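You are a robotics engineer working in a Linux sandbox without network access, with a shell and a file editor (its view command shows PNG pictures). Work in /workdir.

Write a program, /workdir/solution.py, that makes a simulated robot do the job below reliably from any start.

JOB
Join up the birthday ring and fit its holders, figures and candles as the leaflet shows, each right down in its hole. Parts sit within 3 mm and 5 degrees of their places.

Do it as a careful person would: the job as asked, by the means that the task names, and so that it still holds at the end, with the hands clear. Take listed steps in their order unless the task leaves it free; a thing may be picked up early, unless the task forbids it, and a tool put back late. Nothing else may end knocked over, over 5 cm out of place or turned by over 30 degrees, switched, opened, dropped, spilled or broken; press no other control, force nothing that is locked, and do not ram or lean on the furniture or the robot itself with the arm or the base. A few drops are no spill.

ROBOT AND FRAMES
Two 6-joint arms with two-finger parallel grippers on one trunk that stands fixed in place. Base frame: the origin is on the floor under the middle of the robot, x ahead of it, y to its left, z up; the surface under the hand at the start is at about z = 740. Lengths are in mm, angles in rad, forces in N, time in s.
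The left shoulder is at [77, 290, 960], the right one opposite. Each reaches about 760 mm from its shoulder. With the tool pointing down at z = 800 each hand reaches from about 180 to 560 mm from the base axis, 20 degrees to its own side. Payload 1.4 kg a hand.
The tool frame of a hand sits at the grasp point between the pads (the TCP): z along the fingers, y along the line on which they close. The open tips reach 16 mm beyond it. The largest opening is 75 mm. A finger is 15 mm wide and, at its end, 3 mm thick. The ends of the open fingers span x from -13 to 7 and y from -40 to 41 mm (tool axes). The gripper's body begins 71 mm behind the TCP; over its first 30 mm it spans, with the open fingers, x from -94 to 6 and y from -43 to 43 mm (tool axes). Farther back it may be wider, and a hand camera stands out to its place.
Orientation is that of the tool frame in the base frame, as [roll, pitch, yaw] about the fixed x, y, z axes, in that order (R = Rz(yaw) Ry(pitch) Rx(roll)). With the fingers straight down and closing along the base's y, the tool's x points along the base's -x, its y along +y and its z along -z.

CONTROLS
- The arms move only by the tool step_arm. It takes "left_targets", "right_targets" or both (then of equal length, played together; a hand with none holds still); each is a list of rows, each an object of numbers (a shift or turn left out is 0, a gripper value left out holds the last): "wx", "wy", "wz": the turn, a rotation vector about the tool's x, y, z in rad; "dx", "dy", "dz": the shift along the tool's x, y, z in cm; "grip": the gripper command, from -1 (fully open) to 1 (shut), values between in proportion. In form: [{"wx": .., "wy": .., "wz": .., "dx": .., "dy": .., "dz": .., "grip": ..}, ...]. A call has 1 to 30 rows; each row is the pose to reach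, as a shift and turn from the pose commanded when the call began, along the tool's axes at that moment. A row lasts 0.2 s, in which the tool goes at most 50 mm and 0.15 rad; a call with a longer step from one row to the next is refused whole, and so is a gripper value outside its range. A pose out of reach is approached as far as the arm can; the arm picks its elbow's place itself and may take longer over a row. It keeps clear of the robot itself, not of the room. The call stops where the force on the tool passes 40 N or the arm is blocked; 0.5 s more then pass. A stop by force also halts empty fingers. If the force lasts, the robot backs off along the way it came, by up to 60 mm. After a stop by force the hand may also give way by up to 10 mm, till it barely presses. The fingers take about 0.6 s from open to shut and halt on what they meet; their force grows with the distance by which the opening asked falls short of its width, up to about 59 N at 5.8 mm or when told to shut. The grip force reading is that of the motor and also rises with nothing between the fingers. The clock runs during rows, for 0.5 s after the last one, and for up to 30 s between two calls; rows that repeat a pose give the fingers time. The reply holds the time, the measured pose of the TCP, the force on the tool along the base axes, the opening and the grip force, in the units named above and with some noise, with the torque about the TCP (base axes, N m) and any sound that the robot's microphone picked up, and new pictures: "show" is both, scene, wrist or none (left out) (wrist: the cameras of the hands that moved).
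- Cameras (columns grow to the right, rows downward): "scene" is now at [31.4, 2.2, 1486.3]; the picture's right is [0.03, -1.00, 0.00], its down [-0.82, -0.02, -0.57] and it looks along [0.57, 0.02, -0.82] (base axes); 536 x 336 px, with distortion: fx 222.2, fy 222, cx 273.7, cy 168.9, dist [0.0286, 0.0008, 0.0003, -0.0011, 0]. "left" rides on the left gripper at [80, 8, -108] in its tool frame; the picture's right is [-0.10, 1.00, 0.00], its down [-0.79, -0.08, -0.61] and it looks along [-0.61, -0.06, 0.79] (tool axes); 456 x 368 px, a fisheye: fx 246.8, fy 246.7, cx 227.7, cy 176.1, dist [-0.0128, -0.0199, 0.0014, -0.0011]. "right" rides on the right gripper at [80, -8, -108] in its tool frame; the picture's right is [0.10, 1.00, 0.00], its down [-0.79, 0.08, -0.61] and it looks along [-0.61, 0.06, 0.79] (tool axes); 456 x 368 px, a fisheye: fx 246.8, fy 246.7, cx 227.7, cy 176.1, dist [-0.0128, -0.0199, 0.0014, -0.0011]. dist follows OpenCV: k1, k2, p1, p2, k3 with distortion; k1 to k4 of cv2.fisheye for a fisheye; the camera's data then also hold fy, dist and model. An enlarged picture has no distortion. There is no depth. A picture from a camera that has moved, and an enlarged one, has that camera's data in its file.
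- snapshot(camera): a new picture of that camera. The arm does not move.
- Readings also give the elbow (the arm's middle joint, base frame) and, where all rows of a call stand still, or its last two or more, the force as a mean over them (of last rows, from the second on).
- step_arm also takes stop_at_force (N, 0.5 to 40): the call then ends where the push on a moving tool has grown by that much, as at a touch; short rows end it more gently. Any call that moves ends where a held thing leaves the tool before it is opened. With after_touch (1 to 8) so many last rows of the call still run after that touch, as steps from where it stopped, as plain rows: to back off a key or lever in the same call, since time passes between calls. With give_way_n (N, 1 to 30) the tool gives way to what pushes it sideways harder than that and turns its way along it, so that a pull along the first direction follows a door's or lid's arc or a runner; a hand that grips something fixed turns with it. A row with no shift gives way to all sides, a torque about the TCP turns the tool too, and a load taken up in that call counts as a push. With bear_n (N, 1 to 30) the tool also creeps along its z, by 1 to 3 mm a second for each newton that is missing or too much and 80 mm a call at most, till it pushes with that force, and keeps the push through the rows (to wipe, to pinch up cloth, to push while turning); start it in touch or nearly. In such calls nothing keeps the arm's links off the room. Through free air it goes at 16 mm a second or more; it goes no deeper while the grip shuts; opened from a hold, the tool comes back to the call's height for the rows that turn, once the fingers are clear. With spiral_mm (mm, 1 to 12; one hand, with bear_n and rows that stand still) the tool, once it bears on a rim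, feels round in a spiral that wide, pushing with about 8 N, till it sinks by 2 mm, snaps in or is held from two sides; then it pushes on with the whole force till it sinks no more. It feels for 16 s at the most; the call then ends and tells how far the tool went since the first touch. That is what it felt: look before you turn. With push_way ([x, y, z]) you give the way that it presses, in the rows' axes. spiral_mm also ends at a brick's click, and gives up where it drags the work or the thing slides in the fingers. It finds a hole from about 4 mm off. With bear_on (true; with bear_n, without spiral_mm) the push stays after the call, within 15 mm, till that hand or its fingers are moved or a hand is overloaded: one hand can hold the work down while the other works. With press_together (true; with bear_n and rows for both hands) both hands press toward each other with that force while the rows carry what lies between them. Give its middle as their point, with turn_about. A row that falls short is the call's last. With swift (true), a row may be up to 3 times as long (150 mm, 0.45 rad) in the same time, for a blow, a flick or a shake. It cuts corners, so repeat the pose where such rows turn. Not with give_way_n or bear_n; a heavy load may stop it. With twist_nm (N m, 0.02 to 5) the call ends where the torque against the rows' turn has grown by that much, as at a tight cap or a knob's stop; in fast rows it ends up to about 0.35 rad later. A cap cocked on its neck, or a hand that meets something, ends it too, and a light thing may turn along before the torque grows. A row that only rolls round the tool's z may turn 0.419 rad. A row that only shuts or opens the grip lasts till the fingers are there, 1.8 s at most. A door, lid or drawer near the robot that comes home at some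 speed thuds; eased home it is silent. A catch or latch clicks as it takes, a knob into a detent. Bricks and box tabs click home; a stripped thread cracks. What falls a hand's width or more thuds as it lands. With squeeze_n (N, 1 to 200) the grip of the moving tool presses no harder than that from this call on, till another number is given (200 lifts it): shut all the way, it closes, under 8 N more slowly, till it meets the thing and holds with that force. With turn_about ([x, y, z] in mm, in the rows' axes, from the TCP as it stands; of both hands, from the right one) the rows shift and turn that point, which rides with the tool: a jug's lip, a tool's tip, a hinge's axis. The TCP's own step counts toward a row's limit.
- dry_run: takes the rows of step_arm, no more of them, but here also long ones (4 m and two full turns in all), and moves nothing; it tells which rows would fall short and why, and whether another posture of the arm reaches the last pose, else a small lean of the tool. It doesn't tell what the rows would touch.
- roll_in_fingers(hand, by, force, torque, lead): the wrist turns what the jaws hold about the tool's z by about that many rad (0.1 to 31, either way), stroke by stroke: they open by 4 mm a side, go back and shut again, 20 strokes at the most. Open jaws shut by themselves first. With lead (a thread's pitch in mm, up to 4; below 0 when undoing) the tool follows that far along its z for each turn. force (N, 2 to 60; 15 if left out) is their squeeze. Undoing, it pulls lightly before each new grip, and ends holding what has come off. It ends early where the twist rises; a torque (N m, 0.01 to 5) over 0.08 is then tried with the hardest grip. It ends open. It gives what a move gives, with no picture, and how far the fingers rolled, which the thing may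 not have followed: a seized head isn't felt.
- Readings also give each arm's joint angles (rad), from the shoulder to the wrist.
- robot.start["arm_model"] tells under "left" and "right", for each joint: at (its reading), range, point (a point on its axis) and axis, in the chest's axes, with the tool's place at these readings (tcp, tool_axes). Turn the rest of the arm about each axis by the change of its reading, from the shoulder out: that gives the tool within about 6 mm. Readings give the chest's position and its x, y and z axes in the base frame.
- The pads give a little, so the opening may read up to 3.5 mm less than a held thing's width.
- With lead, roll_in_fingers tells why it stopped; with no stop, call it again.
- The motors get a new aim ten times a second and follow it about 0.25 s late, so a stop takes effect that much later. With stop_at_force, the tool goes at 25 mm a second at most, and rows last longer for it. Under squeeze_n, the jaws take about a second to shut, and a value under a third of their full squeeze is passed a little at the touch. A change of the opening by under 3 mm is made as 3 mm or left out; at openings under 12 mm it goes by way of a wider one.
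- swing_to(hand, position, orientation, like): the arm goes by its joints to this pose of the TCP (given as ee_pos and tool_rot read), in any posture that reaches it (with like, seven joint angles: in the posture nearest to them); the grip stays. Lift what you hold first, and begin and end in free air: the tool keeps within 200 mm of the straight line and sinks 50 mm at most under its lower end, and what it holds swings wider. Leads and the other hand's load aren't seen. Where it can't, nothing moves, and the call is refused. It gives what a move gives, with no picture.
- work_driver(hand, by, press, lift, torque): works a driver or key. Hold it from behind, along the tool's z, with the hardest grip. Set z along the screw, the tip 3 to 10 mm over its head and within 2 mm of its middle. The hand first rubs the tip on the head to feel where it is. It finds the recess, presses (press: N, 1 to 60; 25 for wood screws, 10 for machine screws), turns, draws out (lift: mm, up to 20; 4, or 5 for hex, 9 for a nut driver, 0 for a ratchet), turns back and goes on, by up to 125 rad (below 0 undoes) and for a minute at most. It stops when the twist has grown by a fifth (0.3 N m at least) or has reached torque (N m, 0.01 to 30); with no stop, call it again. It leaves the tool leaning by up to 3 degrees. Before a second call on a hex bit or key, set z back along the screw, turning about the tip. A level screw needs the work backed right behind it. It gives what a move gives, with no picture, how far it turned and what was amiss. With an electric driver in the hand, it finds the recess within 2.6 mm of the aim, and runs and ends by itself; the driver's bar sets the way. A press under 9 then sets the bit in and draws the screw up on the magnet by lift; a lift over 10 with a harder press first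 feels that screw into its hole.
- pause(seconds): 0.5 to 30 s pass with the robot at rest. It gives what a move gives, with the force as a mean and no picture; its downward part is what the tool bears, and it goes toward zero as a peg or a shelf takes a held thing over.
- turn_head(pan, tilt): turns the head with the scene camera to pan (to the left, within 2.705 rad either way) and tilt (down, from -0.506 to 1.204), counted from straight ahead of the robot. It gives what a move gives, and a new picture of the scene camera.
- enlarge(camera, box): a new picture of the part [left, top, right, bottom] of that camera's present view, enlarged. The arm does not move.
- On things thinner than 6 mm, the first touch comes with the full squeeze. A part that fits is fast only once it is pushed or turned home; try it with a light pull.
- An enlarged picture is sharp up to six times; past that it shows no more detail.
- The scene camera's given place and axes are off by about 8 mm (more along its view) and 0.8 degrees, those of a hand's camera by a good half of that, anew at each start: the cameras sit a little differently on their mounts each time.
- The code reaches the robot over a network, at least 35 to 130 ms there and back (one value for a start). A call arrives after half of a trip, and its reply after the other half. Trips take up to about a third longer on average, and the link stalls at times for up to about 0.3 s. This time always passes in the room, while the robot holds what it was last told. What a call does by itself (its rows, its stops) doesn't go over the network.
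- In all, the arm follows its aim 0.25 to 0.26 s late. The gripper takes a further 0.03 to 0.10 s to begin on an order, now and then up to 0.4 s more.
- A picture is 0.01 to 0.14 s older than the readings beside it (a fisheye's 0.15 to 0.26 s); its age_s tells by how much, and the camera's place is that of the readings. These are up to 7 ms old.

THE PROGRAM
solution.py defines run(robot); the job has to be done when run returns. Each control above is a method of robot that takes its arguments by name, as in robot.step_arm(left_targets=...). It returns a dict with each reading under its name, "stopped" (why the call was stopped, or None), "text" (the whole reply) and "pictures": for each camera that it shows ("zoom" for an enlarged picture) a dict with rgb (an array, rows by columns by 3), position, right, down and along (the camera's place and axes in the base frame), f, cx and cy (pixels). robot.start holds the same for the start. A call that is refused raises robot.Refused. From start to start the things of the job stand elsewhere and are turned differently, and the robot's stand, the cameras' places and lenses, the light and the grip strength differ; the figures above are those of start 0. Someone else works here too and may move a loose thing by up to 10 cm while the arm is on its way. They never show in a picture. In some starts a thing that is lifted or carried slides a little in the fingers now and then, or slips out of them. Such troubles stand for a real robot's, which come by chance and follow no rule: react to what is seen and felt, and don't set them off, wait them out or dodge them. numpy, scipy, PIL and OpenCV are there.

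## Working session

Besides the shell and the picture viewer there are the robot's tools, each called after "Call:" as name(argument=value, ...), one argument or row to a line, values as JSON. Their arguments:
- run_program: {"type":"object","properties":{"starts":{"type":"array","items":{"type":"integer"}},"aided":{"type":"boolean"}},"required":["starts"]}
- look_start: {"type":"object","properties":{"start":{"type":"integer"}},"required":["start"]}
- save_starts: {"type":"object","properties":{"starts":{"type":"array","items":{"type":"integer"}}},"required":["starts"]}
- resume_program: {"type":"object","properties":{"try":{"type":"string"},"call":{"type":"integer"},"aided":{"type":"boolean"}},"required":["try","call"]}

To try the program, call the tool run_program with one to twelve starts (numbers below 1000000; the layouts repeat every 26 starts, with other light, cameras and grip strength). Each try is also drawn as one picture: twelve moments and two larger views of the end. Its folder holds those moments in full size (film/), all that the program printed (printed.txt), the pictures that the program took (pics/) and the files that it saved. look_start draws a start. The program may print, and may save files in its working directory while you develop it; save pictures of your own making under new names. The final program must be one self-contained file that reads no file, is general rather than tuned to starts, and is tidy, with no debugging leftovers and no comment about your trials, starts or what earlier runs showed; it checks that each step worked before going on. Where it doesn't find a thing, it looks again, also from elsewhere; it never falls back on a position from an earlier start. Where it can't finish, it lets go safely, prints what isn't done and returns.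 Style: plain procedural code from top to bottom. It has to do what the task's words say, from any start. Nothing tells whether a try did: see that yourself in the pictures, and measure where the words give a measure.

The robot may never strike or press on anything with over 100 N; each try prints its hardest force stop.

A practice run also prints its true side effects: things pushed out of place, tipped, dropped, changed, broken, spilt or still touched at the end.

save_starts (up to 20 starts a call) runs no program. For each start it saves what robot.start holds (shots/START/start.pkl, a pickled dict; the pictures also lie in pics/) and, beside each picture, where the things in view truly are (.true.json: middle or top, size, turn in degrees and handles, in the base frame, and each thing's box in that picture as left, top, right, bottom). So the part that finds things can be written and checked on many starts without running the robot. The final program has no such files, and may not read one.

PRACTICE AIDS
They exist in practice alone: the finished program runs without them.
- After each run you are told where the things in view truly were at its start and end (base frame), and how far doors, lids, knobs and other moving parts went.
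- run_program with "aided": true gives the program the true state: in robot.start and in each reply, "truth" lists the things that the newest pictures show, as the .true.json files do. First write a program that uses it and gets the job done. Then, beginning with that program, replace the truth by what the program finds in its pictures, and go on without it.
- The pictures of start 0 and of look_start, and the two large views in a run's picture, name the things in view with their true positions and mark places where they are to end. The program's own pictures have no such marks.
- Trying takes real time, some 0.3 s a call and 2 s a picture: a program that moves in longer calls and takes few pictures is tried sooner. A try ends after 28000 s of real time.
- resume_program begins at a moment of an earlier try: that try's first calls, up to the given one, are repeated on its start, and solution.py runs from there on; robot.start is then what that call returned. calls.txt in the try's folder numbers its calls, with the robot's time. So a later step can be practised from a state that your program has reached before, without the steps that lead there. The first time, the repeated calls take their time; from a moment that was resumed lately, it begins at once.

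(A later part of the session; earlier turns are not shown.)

```bash
cd /workdir && cat src/p6_job.py dev/trace.py dev/ed.py dev/mod.py tmp/vw.py
```

```text
# ---------------------------------------------------------------- picking and placing

def take_turn(hand):
    """Gives the table to one arm."""
    if hand != state["busy hand"]:
        park(state["busy hand"])
        state["busy hand"] = hand
    if not state[hand]["ready"]:
        calibrate(hand)


def surround(things, margin):
    """Points that span the things, and a margin around them."""
    skin = np.vstack([skin_of(thing)[::3] for thing in things])
    return np.vstack([skin + margin * way for way in (*np.eye(3)[:2], *-np.eye(3)[:2])])


def tool_for(kind, pose, grip, near):
    """The tool pose that has a part at that pose in that grip, turned like the tool pose near."""
    return (spun(pose, (near @ inverse(grip))[:3, 1]) if kind in PROFILES else pose) @ grip


def headroom(thing, tool):
    """How far the tool has to rise till its fingertips are above the thing."""
    return max(skin_of(thing)[:, 2].max() - tool[2, 3] + 16, 10) + 12


def pick(plan):
    hand, thing, hold, tool = plan["hand"], plan["thing"], plan["hold"], plan["tool"]
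    kind = thing["kind"]
    open_to(hand, hold["opening"])
    travel(hand, raised(tool, headroom(thing, tool)))
    for attempt in range(5):
        if not locate(hand, hand_view(hand, surround([thing], 8 if attempt else 16)), thing, 4 if attempt else 8):
            raise RuntimeError(f"the {kind} is not where it was")
        planned, tool = tool, tool_for(kind, thing["pose"], hold["grip"], tool)
        if np.linalg.norm(tool[:3, 3] - planned[:3, 3]) > 10 or clearance(tool, hold["opening"], state["things"]) < 0:
            raise RuntimeError(f"the {kind} lies otherwise than was planned for")
        if np.linalg.norm(true_tool(hand)[:3, 3] - tool[:3, 3]) < 0.9 + 0.25 * attempt:
            break
        ease(hand, tool, 10)
    in_hand = inverse(true_tool(hand)) @ thing["pose"]
    call("step_arm", squeeze_n=40 if kind in PIECES else 18, **{hand + "_targets": [{"grip": 1}]})
    if not -4.5 < opening_of(hand) - hold["width"] < 3:
        open_to(hand, hold["opening"])
        raise RuntimeError(f"the fingers did not close well on the {kind}")
    thing.update({"in hand": spun(in_hand, (0, 1, 0)) if kind in PROFILES else in_hand, "hold": hold})
    state["held"] = thing
    ease(hand, raised(tool, 24), 5, 0.7)
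    check_grip(hand)


def check_grip(hand):
    if opening_of(hand) < 5:
        kind, state["held"] = state["held"]["kind"], None
        raise RuntimeError(f"the {kind} slipped out of the fingers")


def see_held(hand, view):
    """Measures how the held part sits in the fingers."""
    thing, tool = state["held"], view["gripper"][0]
    check_grip(hand)
    for error, reach in ((spread(4, 4, 3, 3), 6), (spread(15, 15, 8, 8), 18)):
        thing["pose"] = tool @ thing["in hand"]
        if relocate(view, thing, error, reach):
            thing["in hand"] = inverse(tool) @ thing["pose"]
            return
    raise RuntimeError(f"the {thing['kind']} does not show in the fingers")


def hosts_of(kind, goal):
    """The things that take a part at its goal: ring pieces, and for a candle then its holder."""
    if kind in PIECES:
        return [piece for name in PIECES[:PIECES.index(kind)] for piece in of_kind(name)]
    groups = [[piece for name in PIECES for piece in of_kind(name)]] + [of_kind("holder")] * (kind == "candle")
    return [min(group, key=lambda host: np.linalg.norm(middle(host["kind"], host["pose"]) - goal[:3, 3])) for group in groups]


def exact_goal(kind, goal):
    """The seat nearest to goal; for the last piece, the pose that suits both of its joints."""
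    seat = min(seats(kind), key=lambda seat: np.linalg.norm(seat[:3, 3] - goal[:3, 3]), default=None)
    if seat is None or np.linalg.norm(seat[:3, 3] - goal[:3, 3]) > 25:
        raise RuntimeError(f"the place for the {kind} has moved")
    if kind == "pink":
        socket, knob = (apply(turn("z", end), (RING_RADIUS, 10.45, 0)) for end in (-60, 60))
        ends = np.array([apply(of_kind("orange")[0]["pose"], knob), apply(seat, knob)])
        seat = seat @ turn("z", bearing(seat[:3, :3].T @ (ends[1] - ends[0])) - bearing(knob - socket))
        seat = shift(*ends.mean(0) - apply(seat, (socket + knob) / 2)) @ seat
    return seat


def look_at_work(hand, thing, goal, hosts):
    """Measures the things that take a part, and gives a view of the part itself."""
    around = apply(goal, np.c_[arc((0, 0), 48, 0, 330, 12), np.full(12, 5)]) if hosts else goal[None, :3, 3]
    view = hand_view(hand, np.vstack([surround([thing], 6), around]) if thing["kind"] in PROFILES else skin_of(thing))
    for host in hosts:
        close = view if thing["kind"] in PROFILES else hand_view(hand, skin_of(host))
        if host is hosts[0]:
            found = locate(hand, close, host, 5)
        else:
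            found = relocate(close, host, spread(0.3, 1, 1.5, 0.4) if host["kind"] in PIECES else spread(1, 1, 1.2, 0.3), 4)
        if not found:
            raise RuntimeError(f"the {host['kind']} is not where it was")
    aim_view(hand, view)
    return view


def offset_from(kind, pose, goal):
    """How far a part's pegs or joints lie beside their goal, and above it."""
    if kind in PIECES:
        errors = joint_errors(pose, goal) @ goal[:3, :3]
        return np.linalg.norm(errors[:, :2], axis=1).max(), errors[:, 2].max()
    error = apply(inverse(goal), pose[:3, 3])
    return np.hypot(error[0], error[1]), error[2]


def held_tool(hand, goal):
    """The tool pose that brings the held part to goal."""
    thing = state["held"]
    tool = tool_for(thing["kind"], goal, inverse(thing["in hand"]), true_tool(hand))
    reached = tool_at(hand, angles_for(hand, tool))
    if np.linalg.norm(between(tool, reached) * (60, 60, 60, 1, 1, 1)) > 1.5 or clearance(tool, opening_of(hand), others_than(thing)) < -3:
        raise RuntimeError(f"the {thing['kind']} can't be brought there as it is held")
    return tool


def insert(hand, goal):
    """Steers the held part over its seat by sight and lowers it, till it is right down."""
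    thing = state["held"]
    kind = thing["kind"]
    hosts, depth = hosts_of(kind, goal), PEG_LENGTH.get(kind, RING_HEIGHT)
    aim, blocks, hovers, presses = None, 0, 0, 0
    while blocks < 7 and hovers < 8 and presses < 5:
        thing["pose"] = true_tool(hand) @ thing["in hand"]
        see_held(hand, look_at_work(hand, thing, goal, hosts))
        goal = exact_goal(kind, goal)
        beside, above = offset_from(kind, thing["pose"], goal)
        if above < depth - 2.5:
            down = above < 1 or (above < 2.5 and aim is not None and aim < 0)
            if down and (kind != "orange" or abs(chord_error(thing["pose"], hosts[0]["pose"])) < 0.4 + 0.15 * presses):
                return goal
            aim, presses = -1.5 - 1.5 * presses * (not down), presses + 1
        elif aim is not None and aim < depth:
            aim, blocks, hovers = depth + 3, blocks + 1, 0
        elif aim is not None and beside < 0.5 + 0.2 * hovers:
            aim = depth - 6
        else:
            aim, hovers = depth + 3, hovers + 1
        ease(hand, held_tool(hand, goal @ shift(0, 0, aim)), *((3, 0) if aim < depth else (6, 0.4)))
    raise RuntimeError(f"the {kind} did not go into its place")


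def set_down(hand, goal):
    """Lowers the held part until the board bears it."""
    thing = state["held"]
    thing["pose"] = true_tool(hand) @ thing["in hand"]
    see_held(hand, hand_view(hand, surround([thing], 8)))
    for height in (4, -2, -5, -8):
        tool = held_tool(hand, raised(goal, height))
        ease(hand, tool, 5, 0.4 * (height > 0))
        if true_tool(hand)[2, 3] > tool[2, 3] + 1.5 and height < 0:
            break


def let_go(hand):
    """Takes the load off, opens the fingers and lifts them clear."""
    thing = state["held"]
    tool = true_tool(hand)
    thing["pose"] = tool @ thing["in hand"]
    state[hand]["lag"] = np.zeros(6)
    play(hand, [angles_for(hand, tool)])
    open_to(hand, thing["hold"]["opening"])
    state["held"] = None
    thing["error"] = spread(0.4, 0.4, 1, 1) if thing["kind"] in PIECES else spread(2, 8, 1.5, 1.5)
    ease(hand, raised(tool, headroom(thing, tool)), 8)


def place(plan):
    hand, thing, goal = plan["hand"], plan["thing"], plan["goal"]
    kind = thing["kind"]
    resting = kind == "blue" or plan.get("rest")
    tool = tool_for(kind, goal, inverse(thing["in hand"]), goal @ plan["hold"]["grip"])
    travel(hand, raised(tool, 16 + (0 if resting else PEG_LENGTH.get(kind, RING_HEIGHT))))
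    if resting:
        set_down(hand, goal)
    else:
        goal = insert(hand, goal)
    let_go(hand)
    view = look_at_work(hand, thing, goal, [] if resting else hosts_of(kind, goal))
    if not relocate(view, thing, spread(3, 3, 2, 2), 6):
        raise RuntimeError(f"the {kind} did not stay where it was put")


def plan_held():
    """Where the part in the fingers goes next: to its seat if it is its turn, else to a resting place."""
    hand, thing = state["busy hand"], state["held"]
    kind, others = thing["kind"], others_than(thing)
    hold = dict(thing["hold"], grip=inverse(thing["in hand"]))
    targets = []
    if kind == missing_steps()[0] and thing.get("tries", 0) < 2:
        targets = [(goals, False) for goals in ([blue_goals(thing)] if kind == "blue" else [[seat] for seat in open_seats(kind)])
                   if goals and not in_the_way(thing, goals[0])]
    targets += [(poses, True) for tilt in RESTING_TILTS.get(kind, [0]) for poses in resting_places(thing, [tilt])]
    thing["tries"] = thing.get("tries", 0) + 1
    for goals, rest in targets:
        goal = best_tool(hand, kind, np.vstack([stances(kind, goal) for goal in goals]), hold, others)[2]
        if goal is not None:
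            return {"thing": thing, "hand": hand, "hold": hold, "goal": goal, "rest": rest}
    return None


def work():
    """Moves parts, in the leaflet's order, as long as there is one that can be moved."""
    for _ in range(60):
        missing = missing_steps()
        if state["held"] is not None:
            plan = plan_held()
        else:
            plan = plan_step(missing[0]) if missing else None
        if plan is None:
            return
        take_turn(plan["hand"])
        if state["held"] is None:
            pick(plan)
        place(plan)


def set_up(robot):
    state.clear()
    state.update({"robot": robot, "reply": robot.start, "things": [], "held": None, "busy hand": "left"})
    for hand in SIDES:
        lens = as_view(call("snapshot", camera=hand)["pictures"][hand])
        mount = inverse(read_tool(hand)) @ lens["pose"]
        state[hand] = {"fit": USUAL_FIT, "fit error": np.diag(FIT_SPREAD ** 2), "drift": np.eye(4), "lag": np.zeros(6),
                       "command": read_tool(hand), "lens": lens, "given mount": mount, "mount": mount,
                       "mount found": 0.0, "sightings": 0, "ready": False}


def run(robot):
    set_up(robot)
    for _ in range(ROUNDS):
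        try:
            survey()
            if not missing_steps():
                break
            work()
        except (RuntimeError, robot.Refused) as trouble:
            print(f"Taking stock again: {trouble}")
    missing = missing_steps()
    print("Not done: " + ", ".join(missing) if missing else "The ring is complete.")


ROUNDS = 12


# ================= development trace (never part of the final program)
import pickle, time, traceback
np.set_printoptions(precision=2, suppress=True, linewidth=200)
TR = {"n": 0, "log": [], "out": open("trace.txt", "w"), "truth": None}
def tprint(*a):
    print("%6.1f" % state["reply"]["t"], *a, file=TR["out"], flush=True)
def _wrap(name, after=None, before=None):
    fn = globals()[name]
    def w(*a, **k):
        b = before(*a, **k) if before else None
        r = fn(*a, **k)
        if after: after(r, b, *a, **k)
        return r
    globals()[name] = w
def _called(r, b, name, **k):
    TR["n"] += 1
    if r.get("truth"): TR["truth"] = r["truth"]
    TR["log"].append((TR["n"], name, {q: v for q, v in k.items() if not q.endswith("targets")}, {q: v for q, v in r.items() if q not in ("pictures", "text")}))
    if r.get("stopped"): tprint("STOPPED", name, r["stopped"])
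    if "ound" in r.get("text", ""): tprint("SOUND", [l for l in r["text"].split("\n") if "ound" in l])
_wrap("call", _called)
def _slim(t): return {k: (v.copy() if hasattr(v, "copy") else v) for k, v in t.items() if k in ("kind", "pose", "error", "in hand")}
def _save_view(tag, view):
    v = {k: x for k, x in view.items() if k not in ("maps", "hsv", "image")}
    v["jpg"] = cv2.imencode(".jpg", np.clip(view["image"], 0, 255).astype(np.uint8), [1, 96])[1]
    v.update(things=[_slim(t) for t in state["things"]], n=TR["n"], tag=tag, truth=TR["truth"], world={k: state.get(k) for k in ("board", "board size", "leaflet")})
    TR.setdefault("views", []).append(v); return v
def _hv(r, b, hand, *a): r["rec"] = _save_view(hand, r); r["rec"]["fits"] = []; r["rec"]["arm"] = {k: np.copy(x) for k, x in state[hand].items() if k != "lens"}
_wrap("hand_view", _hv)
def _measured(r, b, view, kind, prior, cov, others=(), reach=10.0):
    if "rec" in view:
        view["rec"]["fits"].append(dict(kind=kind, prior=prior, cov=cov, reach=reach, pose=r[0], found=r[2], info=r[1], cam=view["pose"], gripper=view["gripper"], others=[_slim(t) for t in others]))
        d = between(prior, r[0]); sd = np.sqrt(np.diag(np.linalg.inv(r[1] + np.linalg.inv(cov))))
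        tprint(f"   #{TR['n']} see {kind} f={view['f']:.0f} found {r[2]:.2f} d", np.r_[np.degrees(d[:3]), d[3:]].round(1), "sd", np.r_[np.degrees(sd[:3]), sd[3:]].round(1))
_wrap("measure", _measured)
_wrap("head_view", lambda r, b: TR.update(head=r))
def _surveyed(r, b):
    _save_view("head", TR["head"]); tprint("SURVEY", len(state["things"]), "missing", missing_steps(), [(t["kind"][:3], *t["pose"][:3, 3].round().astype(int).tolist(), int(lean(t["pose"]))) for t in state["things"] if not is_done(t)]); _dump()
_wrap("survey", _surveyed)
_wrap("fit_mount", lambda r, b, hand, view: tprint("mount", hand, "%.2f" % state[hand]["mount found"], (between(state[hand]["given mount"], state[hand]["mount"]) * (57.3, 57.3, 57.3, 1, 1, 1)).round(2)))
_wrap("calibrate", lambda r, b, hand: tprint("CAL", hand, state[hand]["sightings"], state[hand]["fit"]))
def _tl(T): return int(np.degrees(np.arctan2(-T[2, 0], -T[2, 2])))
_wrap("pick", lambda r, b, p: tprint("  picked, width", opening_of(p["hand"])), lambda p: tprint(f"PICK #{TR['n']}", p["thing"]["kind"], p["hand"], p["thing"]["pose"][:3, 3].round(), "tilt", _tl(p["tool"]), "cost %.1f" % p["cost"], "rest" * bool(p.get("rest"))))
_wrap("place", lambda r, b, p: (tprint("  placed; done:", is_done(p["thing"]), "off", np.round(offset_from(p["thing"]["kind"], p["thing"]["pose"], min(seats(p["thing"]["kind"]) or [p["goal"]], key=lambda s: np.linalg.norm(s[:3, 3] - p["goal"][:3, 3]))), 2), "lean %.1f" % lean(p["thing"]["pose"])), _dump()), lambda p: tprint(f"PLACE #{TR['n']}", p["thing"]["kind"], p["goal"][:3, 3].round(), "tilt", _tl(p["goal"] @ p["hold"]["grip"])))
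def _off(r, b, kind, pose, goal):
    if state["held"] is not None: tprint("  offset beside %.2f above %.2f" % r, joint_errors(pose, goal).ravel().round(1) if kind in PIECES else (pose[:3, 3] - goal[:3, 3]).round(1), "tilt %.1f" % lean(inverse(goal) @ pose), "chord %.2f" % chord_error((pose if kind == "orange" else of_kind("orange")[0]["pose"]), of_kind("blue")[0]["pose"]) if kind in PIECES[1:] else "")
_wrap("offset_from", _off)
_wrap("ease", lambda r, b, hand, tool, *a: tprint("  ease", (tool[:3, 3] - b[:3, 3]).round(1), "err", (true_tool(hand)[:3, 3] - tool[:3, 3]).round(1), "F", state["reply"][hand + "_contact_force"]), lambda hand, *a: true_tool(hand))
_wrap("travel", lambda r, b, hand, tool: tprint("  travel to", tool[:3, 3].round(), "err", (true_tool(hand)[:3, 3] - tool[:3, 3]).round(1)))
def _dump(): pickle.dump((TR["log"], TR.get("views", []), {h: {k: x for k, x in state[h].items() if k != "lens"} for h in SIDES}), open("trace.pkl", "wb"))
_print = print
def print(*a, **k):
    _print(*a, **k)
    if "file" not in k: tprint("!!", *a)
_run = run
def run(robot):
    try: _run(robot)
    except BaseException: print(traceback.format_exc()[-900:])
    _dump(); _print("t", state["reply"]["t"], "calls", TR["n"])
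def sub(p,*pairs):
    p='/workdir/'+(p if '/' in p else 'src/'+p);s=open(p).read()
    for a,b in zip(pairs[::2],pairs[1::2]):
        assert s.count(a)==1,(s.count(a),a)
        s=s.replace(a,b)
    open(p,'w').write(s)
def func(p,name,new):
    """replace a top-level function"""
    import re
    p='/workdir/'+(p if '/' in p else 'src/'+p);s=open(p).read()
    m=re.search(r'^def '+name+r'\(.*?(?=\n\n\n|\Z)',s,re.S|re.M);assert m,name
    s=s[:m.start()]+new.strip('\n')+('\n' if m.end()==len(s) else '')+s[m.end():]
    open(p,'w').write(s.replace('\n\n\n\n\n\n','\n\n\n'))
import glob,pickle,time,sys
exec(''.join(open(f).read() for f in sorted(glob.glob('/workdir/src/p*.py'))))
np.set_printoptions(precision=2,suppress=True,linewidth=170)
def load(d): return pickle.load(open(f'/workdir/runs/{d}/log.pkl','rb'))
def asview(p):
    R=np.array([p['right'],p['down'],p['along']]).T
    return dict(image=cv2.GaussianBlur(p['rgb'].astype(np.float32),(0,0),0.7),f=p['f'],centre=np.array([p['cx'],p['cy']]),pose=frame(Rotation.from_matrix(R).as_matrix(),p['position']))
def drawv(view,things,sc=1,others=None,col=(0,255,255)):
    im=cv2.resize(np.clip(view['image'],0,255).astype(np.uint8)[...,::-1],None,fx=sc,fy=sc,interpolation=cv2.INTER_CUBIC)
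    for t in things:
        P=outline(view,t['kind'],t['pose'],[o for o in (others if others is not None else things) if o is not t],4/sc)[0]
        for u in project(view,apply(t['pose'],P)): cv2.circle(im,tuple(((u+.5)*sc*16-8).astype(int)),10,col,-1,cv2.LINE_AA,4)
    return im
def tile(ims,n,out='/workdir/tmp/a.png',sc=1):
    ims=[cv2.resize(i,None,fx=sc,fy=sc,interpolation=cv2.INTER_AREA) for i in ims]
    H=max(i.shape[0] for i in ims);W=max(i.shape[1] for i in ims);o=np.zeros(((len(ims)+n-1)//n*H,n*W,3),np.uint8)
    for k,i in enumerate(ims): o[k//n*H:k//n*H+i.shape[0],k%n*W:k%n*W+i.shape[1]]=i
    cv2.imwrite(out,o)
def survey_log(st):
    return load([d for d in sorted(glob.glob(f'/workdir/runs/00[567]_start{st}'))][-1].split('/')[-1])
def truth_things(L):
    T=[r['truth'] for t,r in L if r.get('truth')]
    T=T[0] if isinstance(T[0],list) else T[0]['things'];o=[]
    for t in T:
        k=t['name'].split();k=k[0] if k[0] not in('candle','birthday') else 'holder' if k[0]=='candle' else 'candle'
        if k in PIECES:
            P=turn('z',t['yaw']+90);P=shift(*(np.array(t['centre'])-apply(P,(70.7,0,10))))@P
        else: P=shift(*t['centre'][:2],t['foot_top_z'][0])
        o.append(dict(kind=k,pose=P,tilt=t['tilt'],centre=np.array(t['centre'])))
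    return o
def mos(st):
    m,T=pickle.load(open(f'/workdir/tmp/mos/{st}.pkl','rb'));m['image']=m['image'].astype(np.float32);return m,T
# vw.py RUN ncols scale n1 n2 ... : hand views (by call number) with fits drawn
exec(open('/workdir/dev/mod.py').read())
def views(run): 
    V=pickle.load(open(f'/workdir/runs/{run}/trace.pkl','rb'))[1]
    for v in V: v['image']=cv2.imdecode(v['jpg'],1).astype(np.float32)
    return V
if __name__=='__main__':
    V=views(sys.argv[1]);ims=[];want=[]
    for a in sys.argv[4:]: want+=list(range(int(a.split('-')[0]),int(a.split('-')[-1])+1))
    for v in V:
        if v['n'] not in want: continue
        if v['tag']=='head': im=drawv(v,v['things'])
        else:
            im=np.ascontiguousarray(np.clip(v['image'],0,255).astype(np.uint8)[...,::-1])
            for f in v['fits']:
                w=dict(v,pose=f['cam'],gripper=f['gripper']);P=outline(w,f['kind'],f['pose'],f['others'],5)[0]
                for u in project(w,apply(f['pose'],P)): cv2.circle(im,tuple((u*16).astype(int)),10,(0,255,0) if f['found']>.55 else (0,0,255),-1,cv2.LINE_AA,4)
        cv2.putText(im,f"#{v['n']} "+' '.join('%s %.2f'%(f['kind'][:3],f['found']) for f in v.get('fits',[])[:4]),(3,14),0,.45,(255,255,255),1);ims.append(im)
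    tile(ims,int(sys.argv[2]),sc=float(sys.argv[3]))
```

```bash
cd /workdir && cut -c1-220 runs/015_start5/trace.txt | head -90; echo ......; cut -c1-260 runs/015_start5/trace.txt | tail -32
```

```text
  10.9 SURVEY 20 missing ['orange', 'pink', 'holder', 'toadstool', 'fir', 'pear', 'candle'] [('ora', 530, 493, 747, 0), ('pin', 344, 526, 748, 0), ('toa', 421, -49, 748, 0), ('fir', 442, -192, 740, 0), ('pea', 422, 27, 7
  40.9   travel to [344.  26. 900.] err [-0.1 -0.2  1.3]
  40.9 mount left 0.98 [-0.26 -0.02  0.08 -0.85  1.77 -4.26]
  40.9    #22 see toadstool f=267 found 0.88 d [  2.4   2.8  -1.8 -17.5   8.7 -12.3] sd [0.5 0.4 4.  0.4 0.6 0.7]
  40.9    #22 see fir f=267 found 0.67 d [ 4.8  2.7 -3.3  1.4  2.6 -3.4] sd [ 1.1  1.5 11.8  1.   1.7  1.6]
  40.9    #22 see pear f=267 found 0.91 d [-0.1  0.9 -5.6 -0.4 -2.1 -0.8] sd [0.4 0.5 4.5 0.5 0.3 0.8]
  40.9    #22 see holder f=267 found 0.87 d [  0.8   0.  -16.4   1.4  -0.2   0.9] sd [1.  0.7 5.4 0.2 2.8 2.9]
  40.9    #22 see holder f=267 found 0.86 d [-0.2 -0.1 -2.7  0.7  0.6  1.6] sd [0.7 0.5 8.7 0.2 2.  3.2]
  40.9    #22 see holder f=267 found 0.84 d [ 0.4  1.1 -4.8  0.3 -0.2 -0.3] sd [0.9 0.8 6.  0.4 1.5 1.4]
  40.9    #22 see holder f=267 found 0.81 d [-0.4  1.1 -0.3 -0.  -0.2 -0.3] sd [0.6 0.6 6.1 0.4 0.5 1.1]
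  40.9    #22 see holder f=267 found 0.88 d [-1.5 -0.  -3.3  0.2  0.   0.7] sd [ 0.8  0.8 10.2  0.7  1.7  2.6]
  40.9    #22 see candle f=267 found 0.87 d [-0.  -0.3 -3.8 -1.5  1.7  1.2] sd [ 1.9  1.8 14.6  2.6  2.6  2.5]
  40.9    #22 see candle f=267 found 0.88 d [-0.4 -1.1 -6.  -1.5  1.7  2.2] sd [ 1.6  1.8 14.9  2.6  2.1  2.3]
  40.9    #22 see candle f=267 found 0.76 d [ 0.2  0.8 -0.3 -3.7  0.8  2.1] sd [ 0.6  2.2 14.8  2.7  0.7  2.1]
  47.6   travel to [289. 196. 900.] err [ 0.1 -0.2 -0.9]
  47.6 mount left 0.98 [-0.26 -0.02  0.08 -0.85  1.77 -4.26]
  47.6    #25 see pear f=267 found 0.91 d [-0.7 -1.1  8.2  2.7 -3.9  4.8] sd [0.7 0.9 5.2 1.6 1.1 1.7]
  47.6    #25 see blue f=267 found 0.98 d [ 0.1  0.1 -0.   0.9 -1.2 -1. ] sd [0.3 0.3 0.4 0.6 0.4 0.7]
  47.6    #25 see holder f=267 found 0.86 d [ 0.6 -0.3 -7.2  0.7 -1.  -1.3] sd [0.7 0.7 4.9 0.9 1.  1.3]
  47.6    #25 see candle f=267 found 0.00 d [0. 0. 0. 0. 0. 0.] sd [ 3.1  3.1 16.   4.8  4.2  5.2]
  55.5   travel to [292.  57. 900.] err [ 0.1  1.6 -0.7]
  55.5 mount left 0.98 [-0.26 -0.02  0.08 -0.85  1.77 -4.26]
  55.5    #28 see toadstool f=267 found 1.00 d [-0.7 -1.  -1.   1.1 -0.3  2.5] sd [ 0.7  1.  15.7  1.7  2.4  3. ]
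  55.5    #28 see fir f=267 found 0.73 d [-0.8 -0.4 -1.3  0.2 -0.2  1.7] sd [ 2.4  1.4 13.2  1.6  3.8  2.6]
  55.5    #28 see pear f=267 found 0.97 d [ 0.4  0.7  5.3  1.  -0.3  0.8] sd [0.4 0.4 6.8 0.6 0.6 1.1]
  55.5    #28 see holder f=267 found 0.87 d [ 2.   0.7 -6.9  0.8  0.2  0.3] sd [ 1.   1.  11.1  0.3  2.1  1.7]
  55.5    #28 see holder f=267 found 0.80 d [ -2.6   0.7 -12.1   0.8   0.3   1.4] sd [1.2 0.9 4.3 0.3 2.6 3. ]
  55.5    #28 see holder f=267 found 0.82 d [ 1.7 -0.1  5.2  0.4  1.8  2.1] sd [1.  1.  7.2 0.7 2.7 2.3]
  55.5    #28 see holder f=267 found 0.82 d [0.2 0.2 0.2 1.2 1.4 1.8] sd [ 0.6  0.7 11.6  0.2  0.8  1.1]
  55.5    #28 see holder f=267 found 0.81 d [-0.9 -0.1  3.8  0.5  0.5  1.5] sd [ 0.7  0.7 11.6  0.4  0.6  1. ]
  55.5    #28 see holder f=267 found 0.81 d [-2.5 -0.5 15.3  1.2 -0.4  1. ] sd [1.1 0.9 5.1 0.8 2.5 2.9]
  55.5    #28 see candle f=267 found 0.00 d [0. 0. 0. 0. 0. 0.] sd [ 3.1  3.1 16.   4.4  4.1  4.7]
  55.5    #28 see candle f=267 found 0.85 d [-0.3  0.2 -0.2  0.8  0.3  0.2] sd [ 1.9  1.9 15.7  2.3  2.3  2.1]
  55.5 CAL left 24 [ 0.02 -0.75 -0.38 -3.2   0.19  0.49  0.09  0.1  -0.31  0.61 -3.38 12.21  0.2 ]
  55.5 PICK #28 orange left [530. 493. 747.] tilt 15 cost 2.8 
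  65.0   travel to [506. 580. 796.] err [0.8 0.  1.3]
  65.0    #32 see orange f=339 found 0.44 d [-1.2  0.  -0.5 -5.2  1.  -3. ] sd [0.3 0.2 0.1 0.2 0.1 0.4]
  65.0 !! Taking stock again: the orange is not where it was
  73.5 SURVEY 20 missing ['orange', 'pink', 'holder', 'toadstool', 'fir', 'pear', 'candle'] [('can', 496, -48, 748, 0), ('fig', 421, -49, 748, 0), ('ora', 530, 493, 747, 0), ('pin', 344, 526, 748, 0), ('toa', 421, -49, 7
  73.5 PICK #48 orange left [530. 493. 747.] tilt 15 cost 2.9 
  91.9   travel to [506. 580. 796.] err [-1.  -0.6 -1.5]
  91.9    #51 see orange f=334 found 0.44 d [-0.6  0.2 -0.2 -4.1  1.5 -4.4] sd [0.3 0.2 0.1 0.2 0.1 0.4]
  91.9 !! Taking stock again: the orange is not where it was
 100.3 SURVEY 20 missing ['orange', 'pink', 'holder', 'toadstool', 'fir', 'pear', 'candle'] [('can', 496, -48, 748, 0), ('fig', 421, -49, 748, 0), ('ora', 530, 493, 747, 0), ('pin', 344, 526, 748, 0), ('toa', 421, -49, 7
 100.3 PICK #67 orange left [530. 493. 747.] tilt 15 cost 2.9 
 119.9   travel to [506. 580. 796.] err [0.2 0.6 0.3]
 119.9    #70 see orange f=335 found 0.60 d [-0.4  1.2  0.3 -2.7  0.4 -4.1] sd [0.2 0.1 0.1 0.2 0.1 0.4]
 123.9   ease [ -2.7  -0.1 -31. ] err [ 0.1 -1.4 -1.6] F [-4.4, -2.2, -0.6]
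 123.9    #72 see orange f=299 found 0.91 d [ 0.5 -0.1 -0.2  2.   0.1 -2.4] sd [0.1 0.1 0.1 0.1 0.1 0.2]
 127.1   ease [ 2.3  1.4 -0.1] err [-0.9 -0.  -1.7] F [-1.4, -1.4, 0.3]
 127.1    #74 see orange f=296 found 0.91 d [ 0.  -0.   0.   0.   0.4  0.5] sd [0.1 0.1 0.1 0.1 0.1 0.2]
 130.3   ease [0.9 0.4 2.2] err [-1.6 -0.6 -2.2] F [1.1, 0.9, 0.6]
 130.3    #76 see orange f=279 found 0.93 d [ 0.  -0.   0.  -0.2  0.4  0.2] sd [0.1 0.1 0.1 0.1 0.1 0.2]
 133.5   ease [1.3 0.9 2.4] err [-0.3  0.   0.2] F [-1.3, -0.9, 0.1]
 133.5    #78 see orange f=300 found 0.90 d [-0.1  0.  -0.   0.3 -0.1 -0.2] sd [0.1 0.1 0.1 0.1 0.1 0.2]
 139.2   ease [ 0.6 -0.1 22.8] err [-0.6  1.2  0.8] F [-2.2, -1.5, -1.1]
 139.2   picked, width 47.3
 139.2 PLACE #80 orange [370. 217. 747.] tilt 15
 145.2   travel to [323. 293. 805.] err [-2.  -0.  -0.6]
 145.2    #84 see blue f=402 found 0.98 d [ 0.2  0.2 -0.3  2.7 -0.1 -2. ] sd [0.1 0.1 0.2 0.4 0.3 0.3]
 145.2    #84 see orange f=305 found 0.93 d [ 0.   0.1  0.6 -0.3  1.3 -0.5] sd [0.1 0.1 0.  0.1 0.1 0.2]
 145.2   offset beside 6.73 above 36.63 [-6.8  1.2 36.4 -5.5 -0.5 36.6] tilt 0.1 chord 8.84
 149.2   ease [  6.2  -0.9 -13.6] err [-0.4  0.3 -0.7] F [-1.6, -1.0, -1.7]
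 149.2    #87 see blue f=391 found 0.97 d [-0.  -0.   0.1  0.2 -0.2  0.1] sd [0.1 0.1 0.2 0.4 0.3 0.3]
 149.2    #87 see orange f=308 found 0.92 d [-0.  0.  0.  0.  0.  0.] sd [0.1 0.1 0.  0.1 0.1 0.2]
 149.2   offset beside 1.10 above 22.17 [-1.1 -0.5 22.  -1.2 -0.4 22.2] tilt 0.1 chord 2.38
 152.8   ease [ 0.5 -0.5  0.8] err [-0.5 -0.6 -0.3] F [-0.4, 0.9, 0.3]
 152.8    #90 see blue f=385 found 0.98 d [ 0.  -0.   0.1 -0.   0.  -0.1] sd [0.1 0.1 0.2 0.4 0.3 0.3]
 152.8    #90 see orange f=308 found 0.93 d [ 0.  0.  0.  0.  0. -0.] sd [0.1 0.1 0.  0.1 0.1 0.2]
 152.8   offset beside 1.75 above 22.83 [-0.9 -1.6 22.8 -1.3 -1.1 22.8] tilt 0.1 chord 2.35
 156.4   ease [0.3 0.5 0.2] err [-0.   0.6  0.1] F [1.4, 1.1, -1.8]
 156.4    #93 see blue f=395 found 0.99 d [-0.  -0.   0.   0.1 -0.1  0.1] sd [0.1 0.1 0.2 0.4 0.3 0.3]
 156.4    #93 see orange f=308 found 0.93 d [-0.  0.  0.  0.  0.  0.] sd [0.1 0.1 0.  0.1 0.1 0.2]
 156.4   offset beside 0.86 above 22.71 [-0.9 -0.4 22.7 -0.9 -0.5 22.7] tilt 0.2 chord 2.14
 160.5   ease [ 0.2 -0.7 -9. ] err [-0.4  0.1  0.7] F [-0.1, -0.5, -0.6]
 160.5    #96 see blue f=388 found 0.99 d [ 0.   0.  -0.4  0.3 -0.2  0.2] sd [0.1 0.1 0.2 0.4 0.3 0.3]
 160.5    #96 see orange f=308 found 0.93 d [ 1.  -1.8  0.3  1.   0.5 -0.2] sd [0.1 0.1 0.  0.1 0.1 0.2]
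 160.5   offset beside 1.93 above 16.94 [-1.9  0.6 16.9 -0.4 -1.3 11.1] tilt 2.1 chord -0.05
 164.9   ease [  1.4   0.2 -15.6] err [0.6 0.5 2. ] F [0.2, -0.2, 1.7]
 164.9    #99 see blue f=369 found 0.95 d [ 0.1 -0.1  0.5  0.4 -0.8  0.3] sd [0.1 0.1 0.2 0.3 0.3 0.2]
 164.9    #99 see orange f=290 found 0.93 d [-0.4  0.3  0.1  0.  -0.   0.5] sd [0.1 0.1 0.1 0.1 0.1 0.2]
 164.9   offset beside 1.47 above 1.07 [ 0.4  0.1  0.1 -0.6  1.4  1.1] tilt 0.4 chord 1.05
 168.4   ease [-0.9 -1.8 -1.9] err [ 1.  -0.3  1.9] F [-0.3, 0.9, 0.7]
 168.4    #102 see blue f=372 found 0.92 d [ 0.1  0.  -0.4  0.4 -1.   0.1] sd [0.1 0.1 0.2 0.3 0.3 0.2]
 168.4    #102 see orange f=289 found 0.92 d [-0.3  0.4 -0.  -0.1 -0.1  0.1] sd [0.1 0.1 0.1 0.1 0.1 0.2]
 168.4   offset beside 0.69 above 0.78 [-0.1  0.  -0.   0.4 -0.6  0.8] tilt 0.3 chord -0.58
 174.3   ease [-0.  -0.4 25.6] err [-0.   0.3 -0.5] F [-0.4, 0.3, -0.1]
 174.3    #107 see blue f=384 found 0.93 d [-0.1  0.2  0.1 -0.4  1.9 -0.6] sd [0.1 0.1 0.2 0.3 0.3 0.2]
 174.3    #107 see orange f=345 found 0.94 d [ 0.1  0.1  0.2 -0.1 -0.5 -0.3] sd [0.1 0.1 0.  0.1 0.1 0.2]
 174.3   placed; done: True off [1.26 0.64] lean 0.1
......
 410.0    #233 see orange f=680 found 0.91 d [-1.5 -1.3  0.1  0.1 -0.   2.4] sd [0.1 0.1 0.1 0.1 0.1 0.2]
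 410.0    #233 see holder f=680 found 0.85 d [ 0.1 -0.6  0.8  1.6 -0.3  2.2] sd [0.3 0.2 3.8 0.1 0.1 0.2]
 410.0   offset beside 1.75 above 30.82 [ 1.8  0.2 30.8] tilt 1.8 
 413.7   ease [ -2.2   0.8 -15.8] err [-0.7  0.3 -0. ] F [-0.4, 0.3, 0.1]
 413.7    #235 see orange f=646 found 0.91 d [ 0.  -0.2  0.1  0.5 -0.1  0.2] sd [0.1 0.1 0.1 0.1 0.1 0.2]
 413.7    #235 see holder f=646 found 0.78 d [-0.   0.1  0.2 -0.3  0.   0.3] sd [0.3 0.2 3.  0.1 0.1 0.2]
 413.7   offset beside 1.40 above 15.19 [-1.   0.9 15.2] tilt 0.2 
 417.1   ease [ 1.1 -0.6 -0.4] err [0.2 0.2 0.1] F [0.7, 0.2, -0.3]
 417.1    #237 see orange f=644 found 0.91 d [ 0.  -0.   0.2  0.2  0.6  0.3] sd [0.1 0.1 0.1 0.1 0.1 0.2]
 417.1    #237 see holder f=644 found 0.80 d [-0.1  0.   0.   0.  -0.   0. ] sd [0.3 0.2 4.  0.1 0.1 0.2]
 417.1   offset beside 0.53 above 15.16 [ 0.4 -0.4 15.2] tilt 0.4 
 421.2   ease [-0.2  0.1 -8.9] err [0.2 0.  0.1] F [0.1, 1.1, 0.5]
 421.2    #239 see orange f=622 found 0.94 d [ 0.  -0.1  0.1  0.3  0.3  0.4] sd [0.1 0.1 0.1 0.1 0.1 0.2]
 421.2    #239 see holder f=622 found 0.87 d [ 0.1  0.2 -0.  -0.1  0.  -0.1] sd [0.3 0.3 4.  0.1 0.1 0.2]
 421.2   offset beside 0.14 above 6.01 [0.  0.1 6. ] tilt 0.4 
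 424.9   ease [-0.1  0.1 -7.2] err [-0.3 -0.3  1.7] F [0.6, 0.7, 3.3]
 424.9    #241 see orange f=610 found 0.90 d [ 0.1 -0.1 -0.3 -0.3 -0.8 -0.2] sd [0.1 0.1 0.1 0.1 0.2 0.2]
 424.9    #241 see holder f=610 found 0.89 d [ 0.   0.2  0.2 -0.1  0.  -0. ] sd [0.4 0.3 3.9 0.2 0.1 0.2]
 424.9   offset beside 0.62 above 0.66 [-0.5  0.4  0.7] tilt 0.6 
 430.6   ease [ 0.1 -0.2 21.9] err [0.1 0.2 0.9] F [0.0, -0.8, 0.3]
 430.6    #245 see orange f=664 found 0.90 d [ 0.2  0.2  0.  -0.   0.5 -0.9] sd [0.2 0.1 0.1 0.1 0.2 0.1]
 430.6    #245 see holder f=664 found 0.92 d [ 0.1  0.2 -0.5 -0.1  0.3 -0.1] sd [0.2 0.2 2.  0.1 0.1 0.2]
 430.6   placed; done: True off [0.62 0.58] lean 0.8
 430.6 PICK #245 holder left [ 277. -124.  750.] tilt 4 cost 0.9 
 437.9   travel to [ 277. -123.  805.] err [ 0.2 -0.1  0.7]
 437.9    #248 see holder f=1146 found 0.91 d [-0.9 -0.  -2.3 -0.  -1.3  2.4] sd [0.2 0.2 2.5 0.1 0.1 0.2]
 441.4   ease [ -0.2  -0.7 -20.3] err [ 0.4 -1.1  2. ] F [-0.9, 1.7, -0.2]
 441.4    #250 see holder f=1425 found 0.96 d [-0.  -0.1 -2.3 -0.2 -0.  -0. ] sd [0.2 0.2 5.7 0.1 0.1 0.2]
 444.6   ease [-0.6  1.  -2. ] err [-0.7  0.7 -0.5] F [0.9, -0.6, -0.2]
 444.6    #252 see holder f=1410 found 0.95 d [-0.  -0.   1.3 -0.3 -0.1  0.5] sd [0.2 0.2 4.9 0.1 0.1 0.2]
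 448.2 !! Taking stock again: the fingers did not close well on the holder
 448.2 !! Not done: holder, toadstool, fir, pear, candle
```

```bash
cd /workdir && grep -E "SURVEY|PICK|PLACE|!!|CAL" runs/015_start3/trace.txt | cut -c1-420; cat runs/015_start3/printed.txt; ls runs/015_start3
```

```text
  10.5 SURVEY 19 missing ['orange', 'pink', 'holder', 'toadstool', 'fir', 'pear', 'candle'] [('ora', 456, 468, 747, 0), ('pin', 421, 595, 748, 0), ('toa', 463, -63, 748, 0), ('fir', 450, -173, 749, 1), ('pea', 465, 12, 748, 0), ('can', 539, -43, 748, 0), ('can', 538, -163, 748, 0), ('can', 538, -123, 748, 0), ('can', 539, -83, 748, 0), ('can', 540, 37, 748, 0), ('can', 538, -3, 748, 0), ('hol', 373, -131, 748, 0), ('
  61.6 CAL left 25 [ 0.3  -1.52  0.22  1.36  0.77  0.14  0.13  0.31  1.    1.07 18.68 -1.77  0.95]
  61.6 PICK #28 orange left [459. 471. 745.] tilt 4 cost 3.1 
  82.9 PLACE #38 orange [414. 203. 748.] tilt 5
 116.2 PICK #62 pink left [421. 595. 748.] tilt 4 cost 3.0 
 133.9 PLACE #69 pink [415. 204. 748.] tilt 5
 166.5 PICK #100 holder left [388. -63. 749.] tilt 7 cost 0.8 
 189.1 PLACE #110 holder [485. 260. 756.] tilt 5
 216.4 PICK #125 holder left [330. -53. 750.] tilt 7 cost 0.8 
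 239.8 PLACE #136 holder [432. 292. 756.] tilt 4
 263.4 PICK #149 holder left [320.  14. 750.] tilt 5 cost 0.8 
 286.0 PLACE #160 holder [482. 144. 756.] tilt 5
 327.4 PICK #185 holder left [413.  -5. 750.] tilt 5 cost 0.9 
 347.6 PLACE #194 holder [331. 237. 756.] tilt 3
 369.1 PICK #207 orange left [415. 204. 748.] tilt 5 cost 4.3 
 388.0 PLACE #217 orange [415. 203. 746.] tilt 5
 450.9 PICK #271 holder left [ 373. -131.  749.] tilt 12 cost 1.0 
 474.2 PLACE #281 holder [429. 114. 756.] tilt 14
 513.8 SURVEY 19 missing ['holder', 'toadstool', 'fir', 'pear', 'candle'] [('can', 538, -63, 748, 0), ('fig', 463, -63, 748, 0), ('toa', 464, -63, 748, 0), ('fir', 449, -172, 750, 1), ('pea', 465, 12, 748, 0), ('can', 539, -43, 748, 0), ('can', 538, -163, 748, 0), ('can', 538, -123, 748, 0), ('can', 539, -83, 748, 0), ('can', 539, 37, 748, 0), ('can', 539, -3, 748, 0)]
 529.5 SURVEY 19 missing ['holder', 'toadstool', 'fir', 'pear', 'candle'] [('can', 538, -63, 748, 0), ('fig', 463, -63, 748, 0), ('toa', 464, -63, 748, 0), ('fir', 449, -172, 751, 1), ('pea', 465, 12, 748, 0), ('can', 539, -43, 748, 0), ('can', 538, -163, 748, 0), ('can', 538, -123, 748, 0), ('can', 539, -83, 748, 0), ('can', 539, 37, 748, 0), ('can', 539, -3, 748, 0)]
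 529.5 !! Not done: holder, toadstool, fir, pear, candle
Not done: holder, toadstool, fir, pear, candle
t 529.5 calls 327
calls.txt
film
film.png
pics
printed.txt
solution.py
trace.pkl
trace.txt
```

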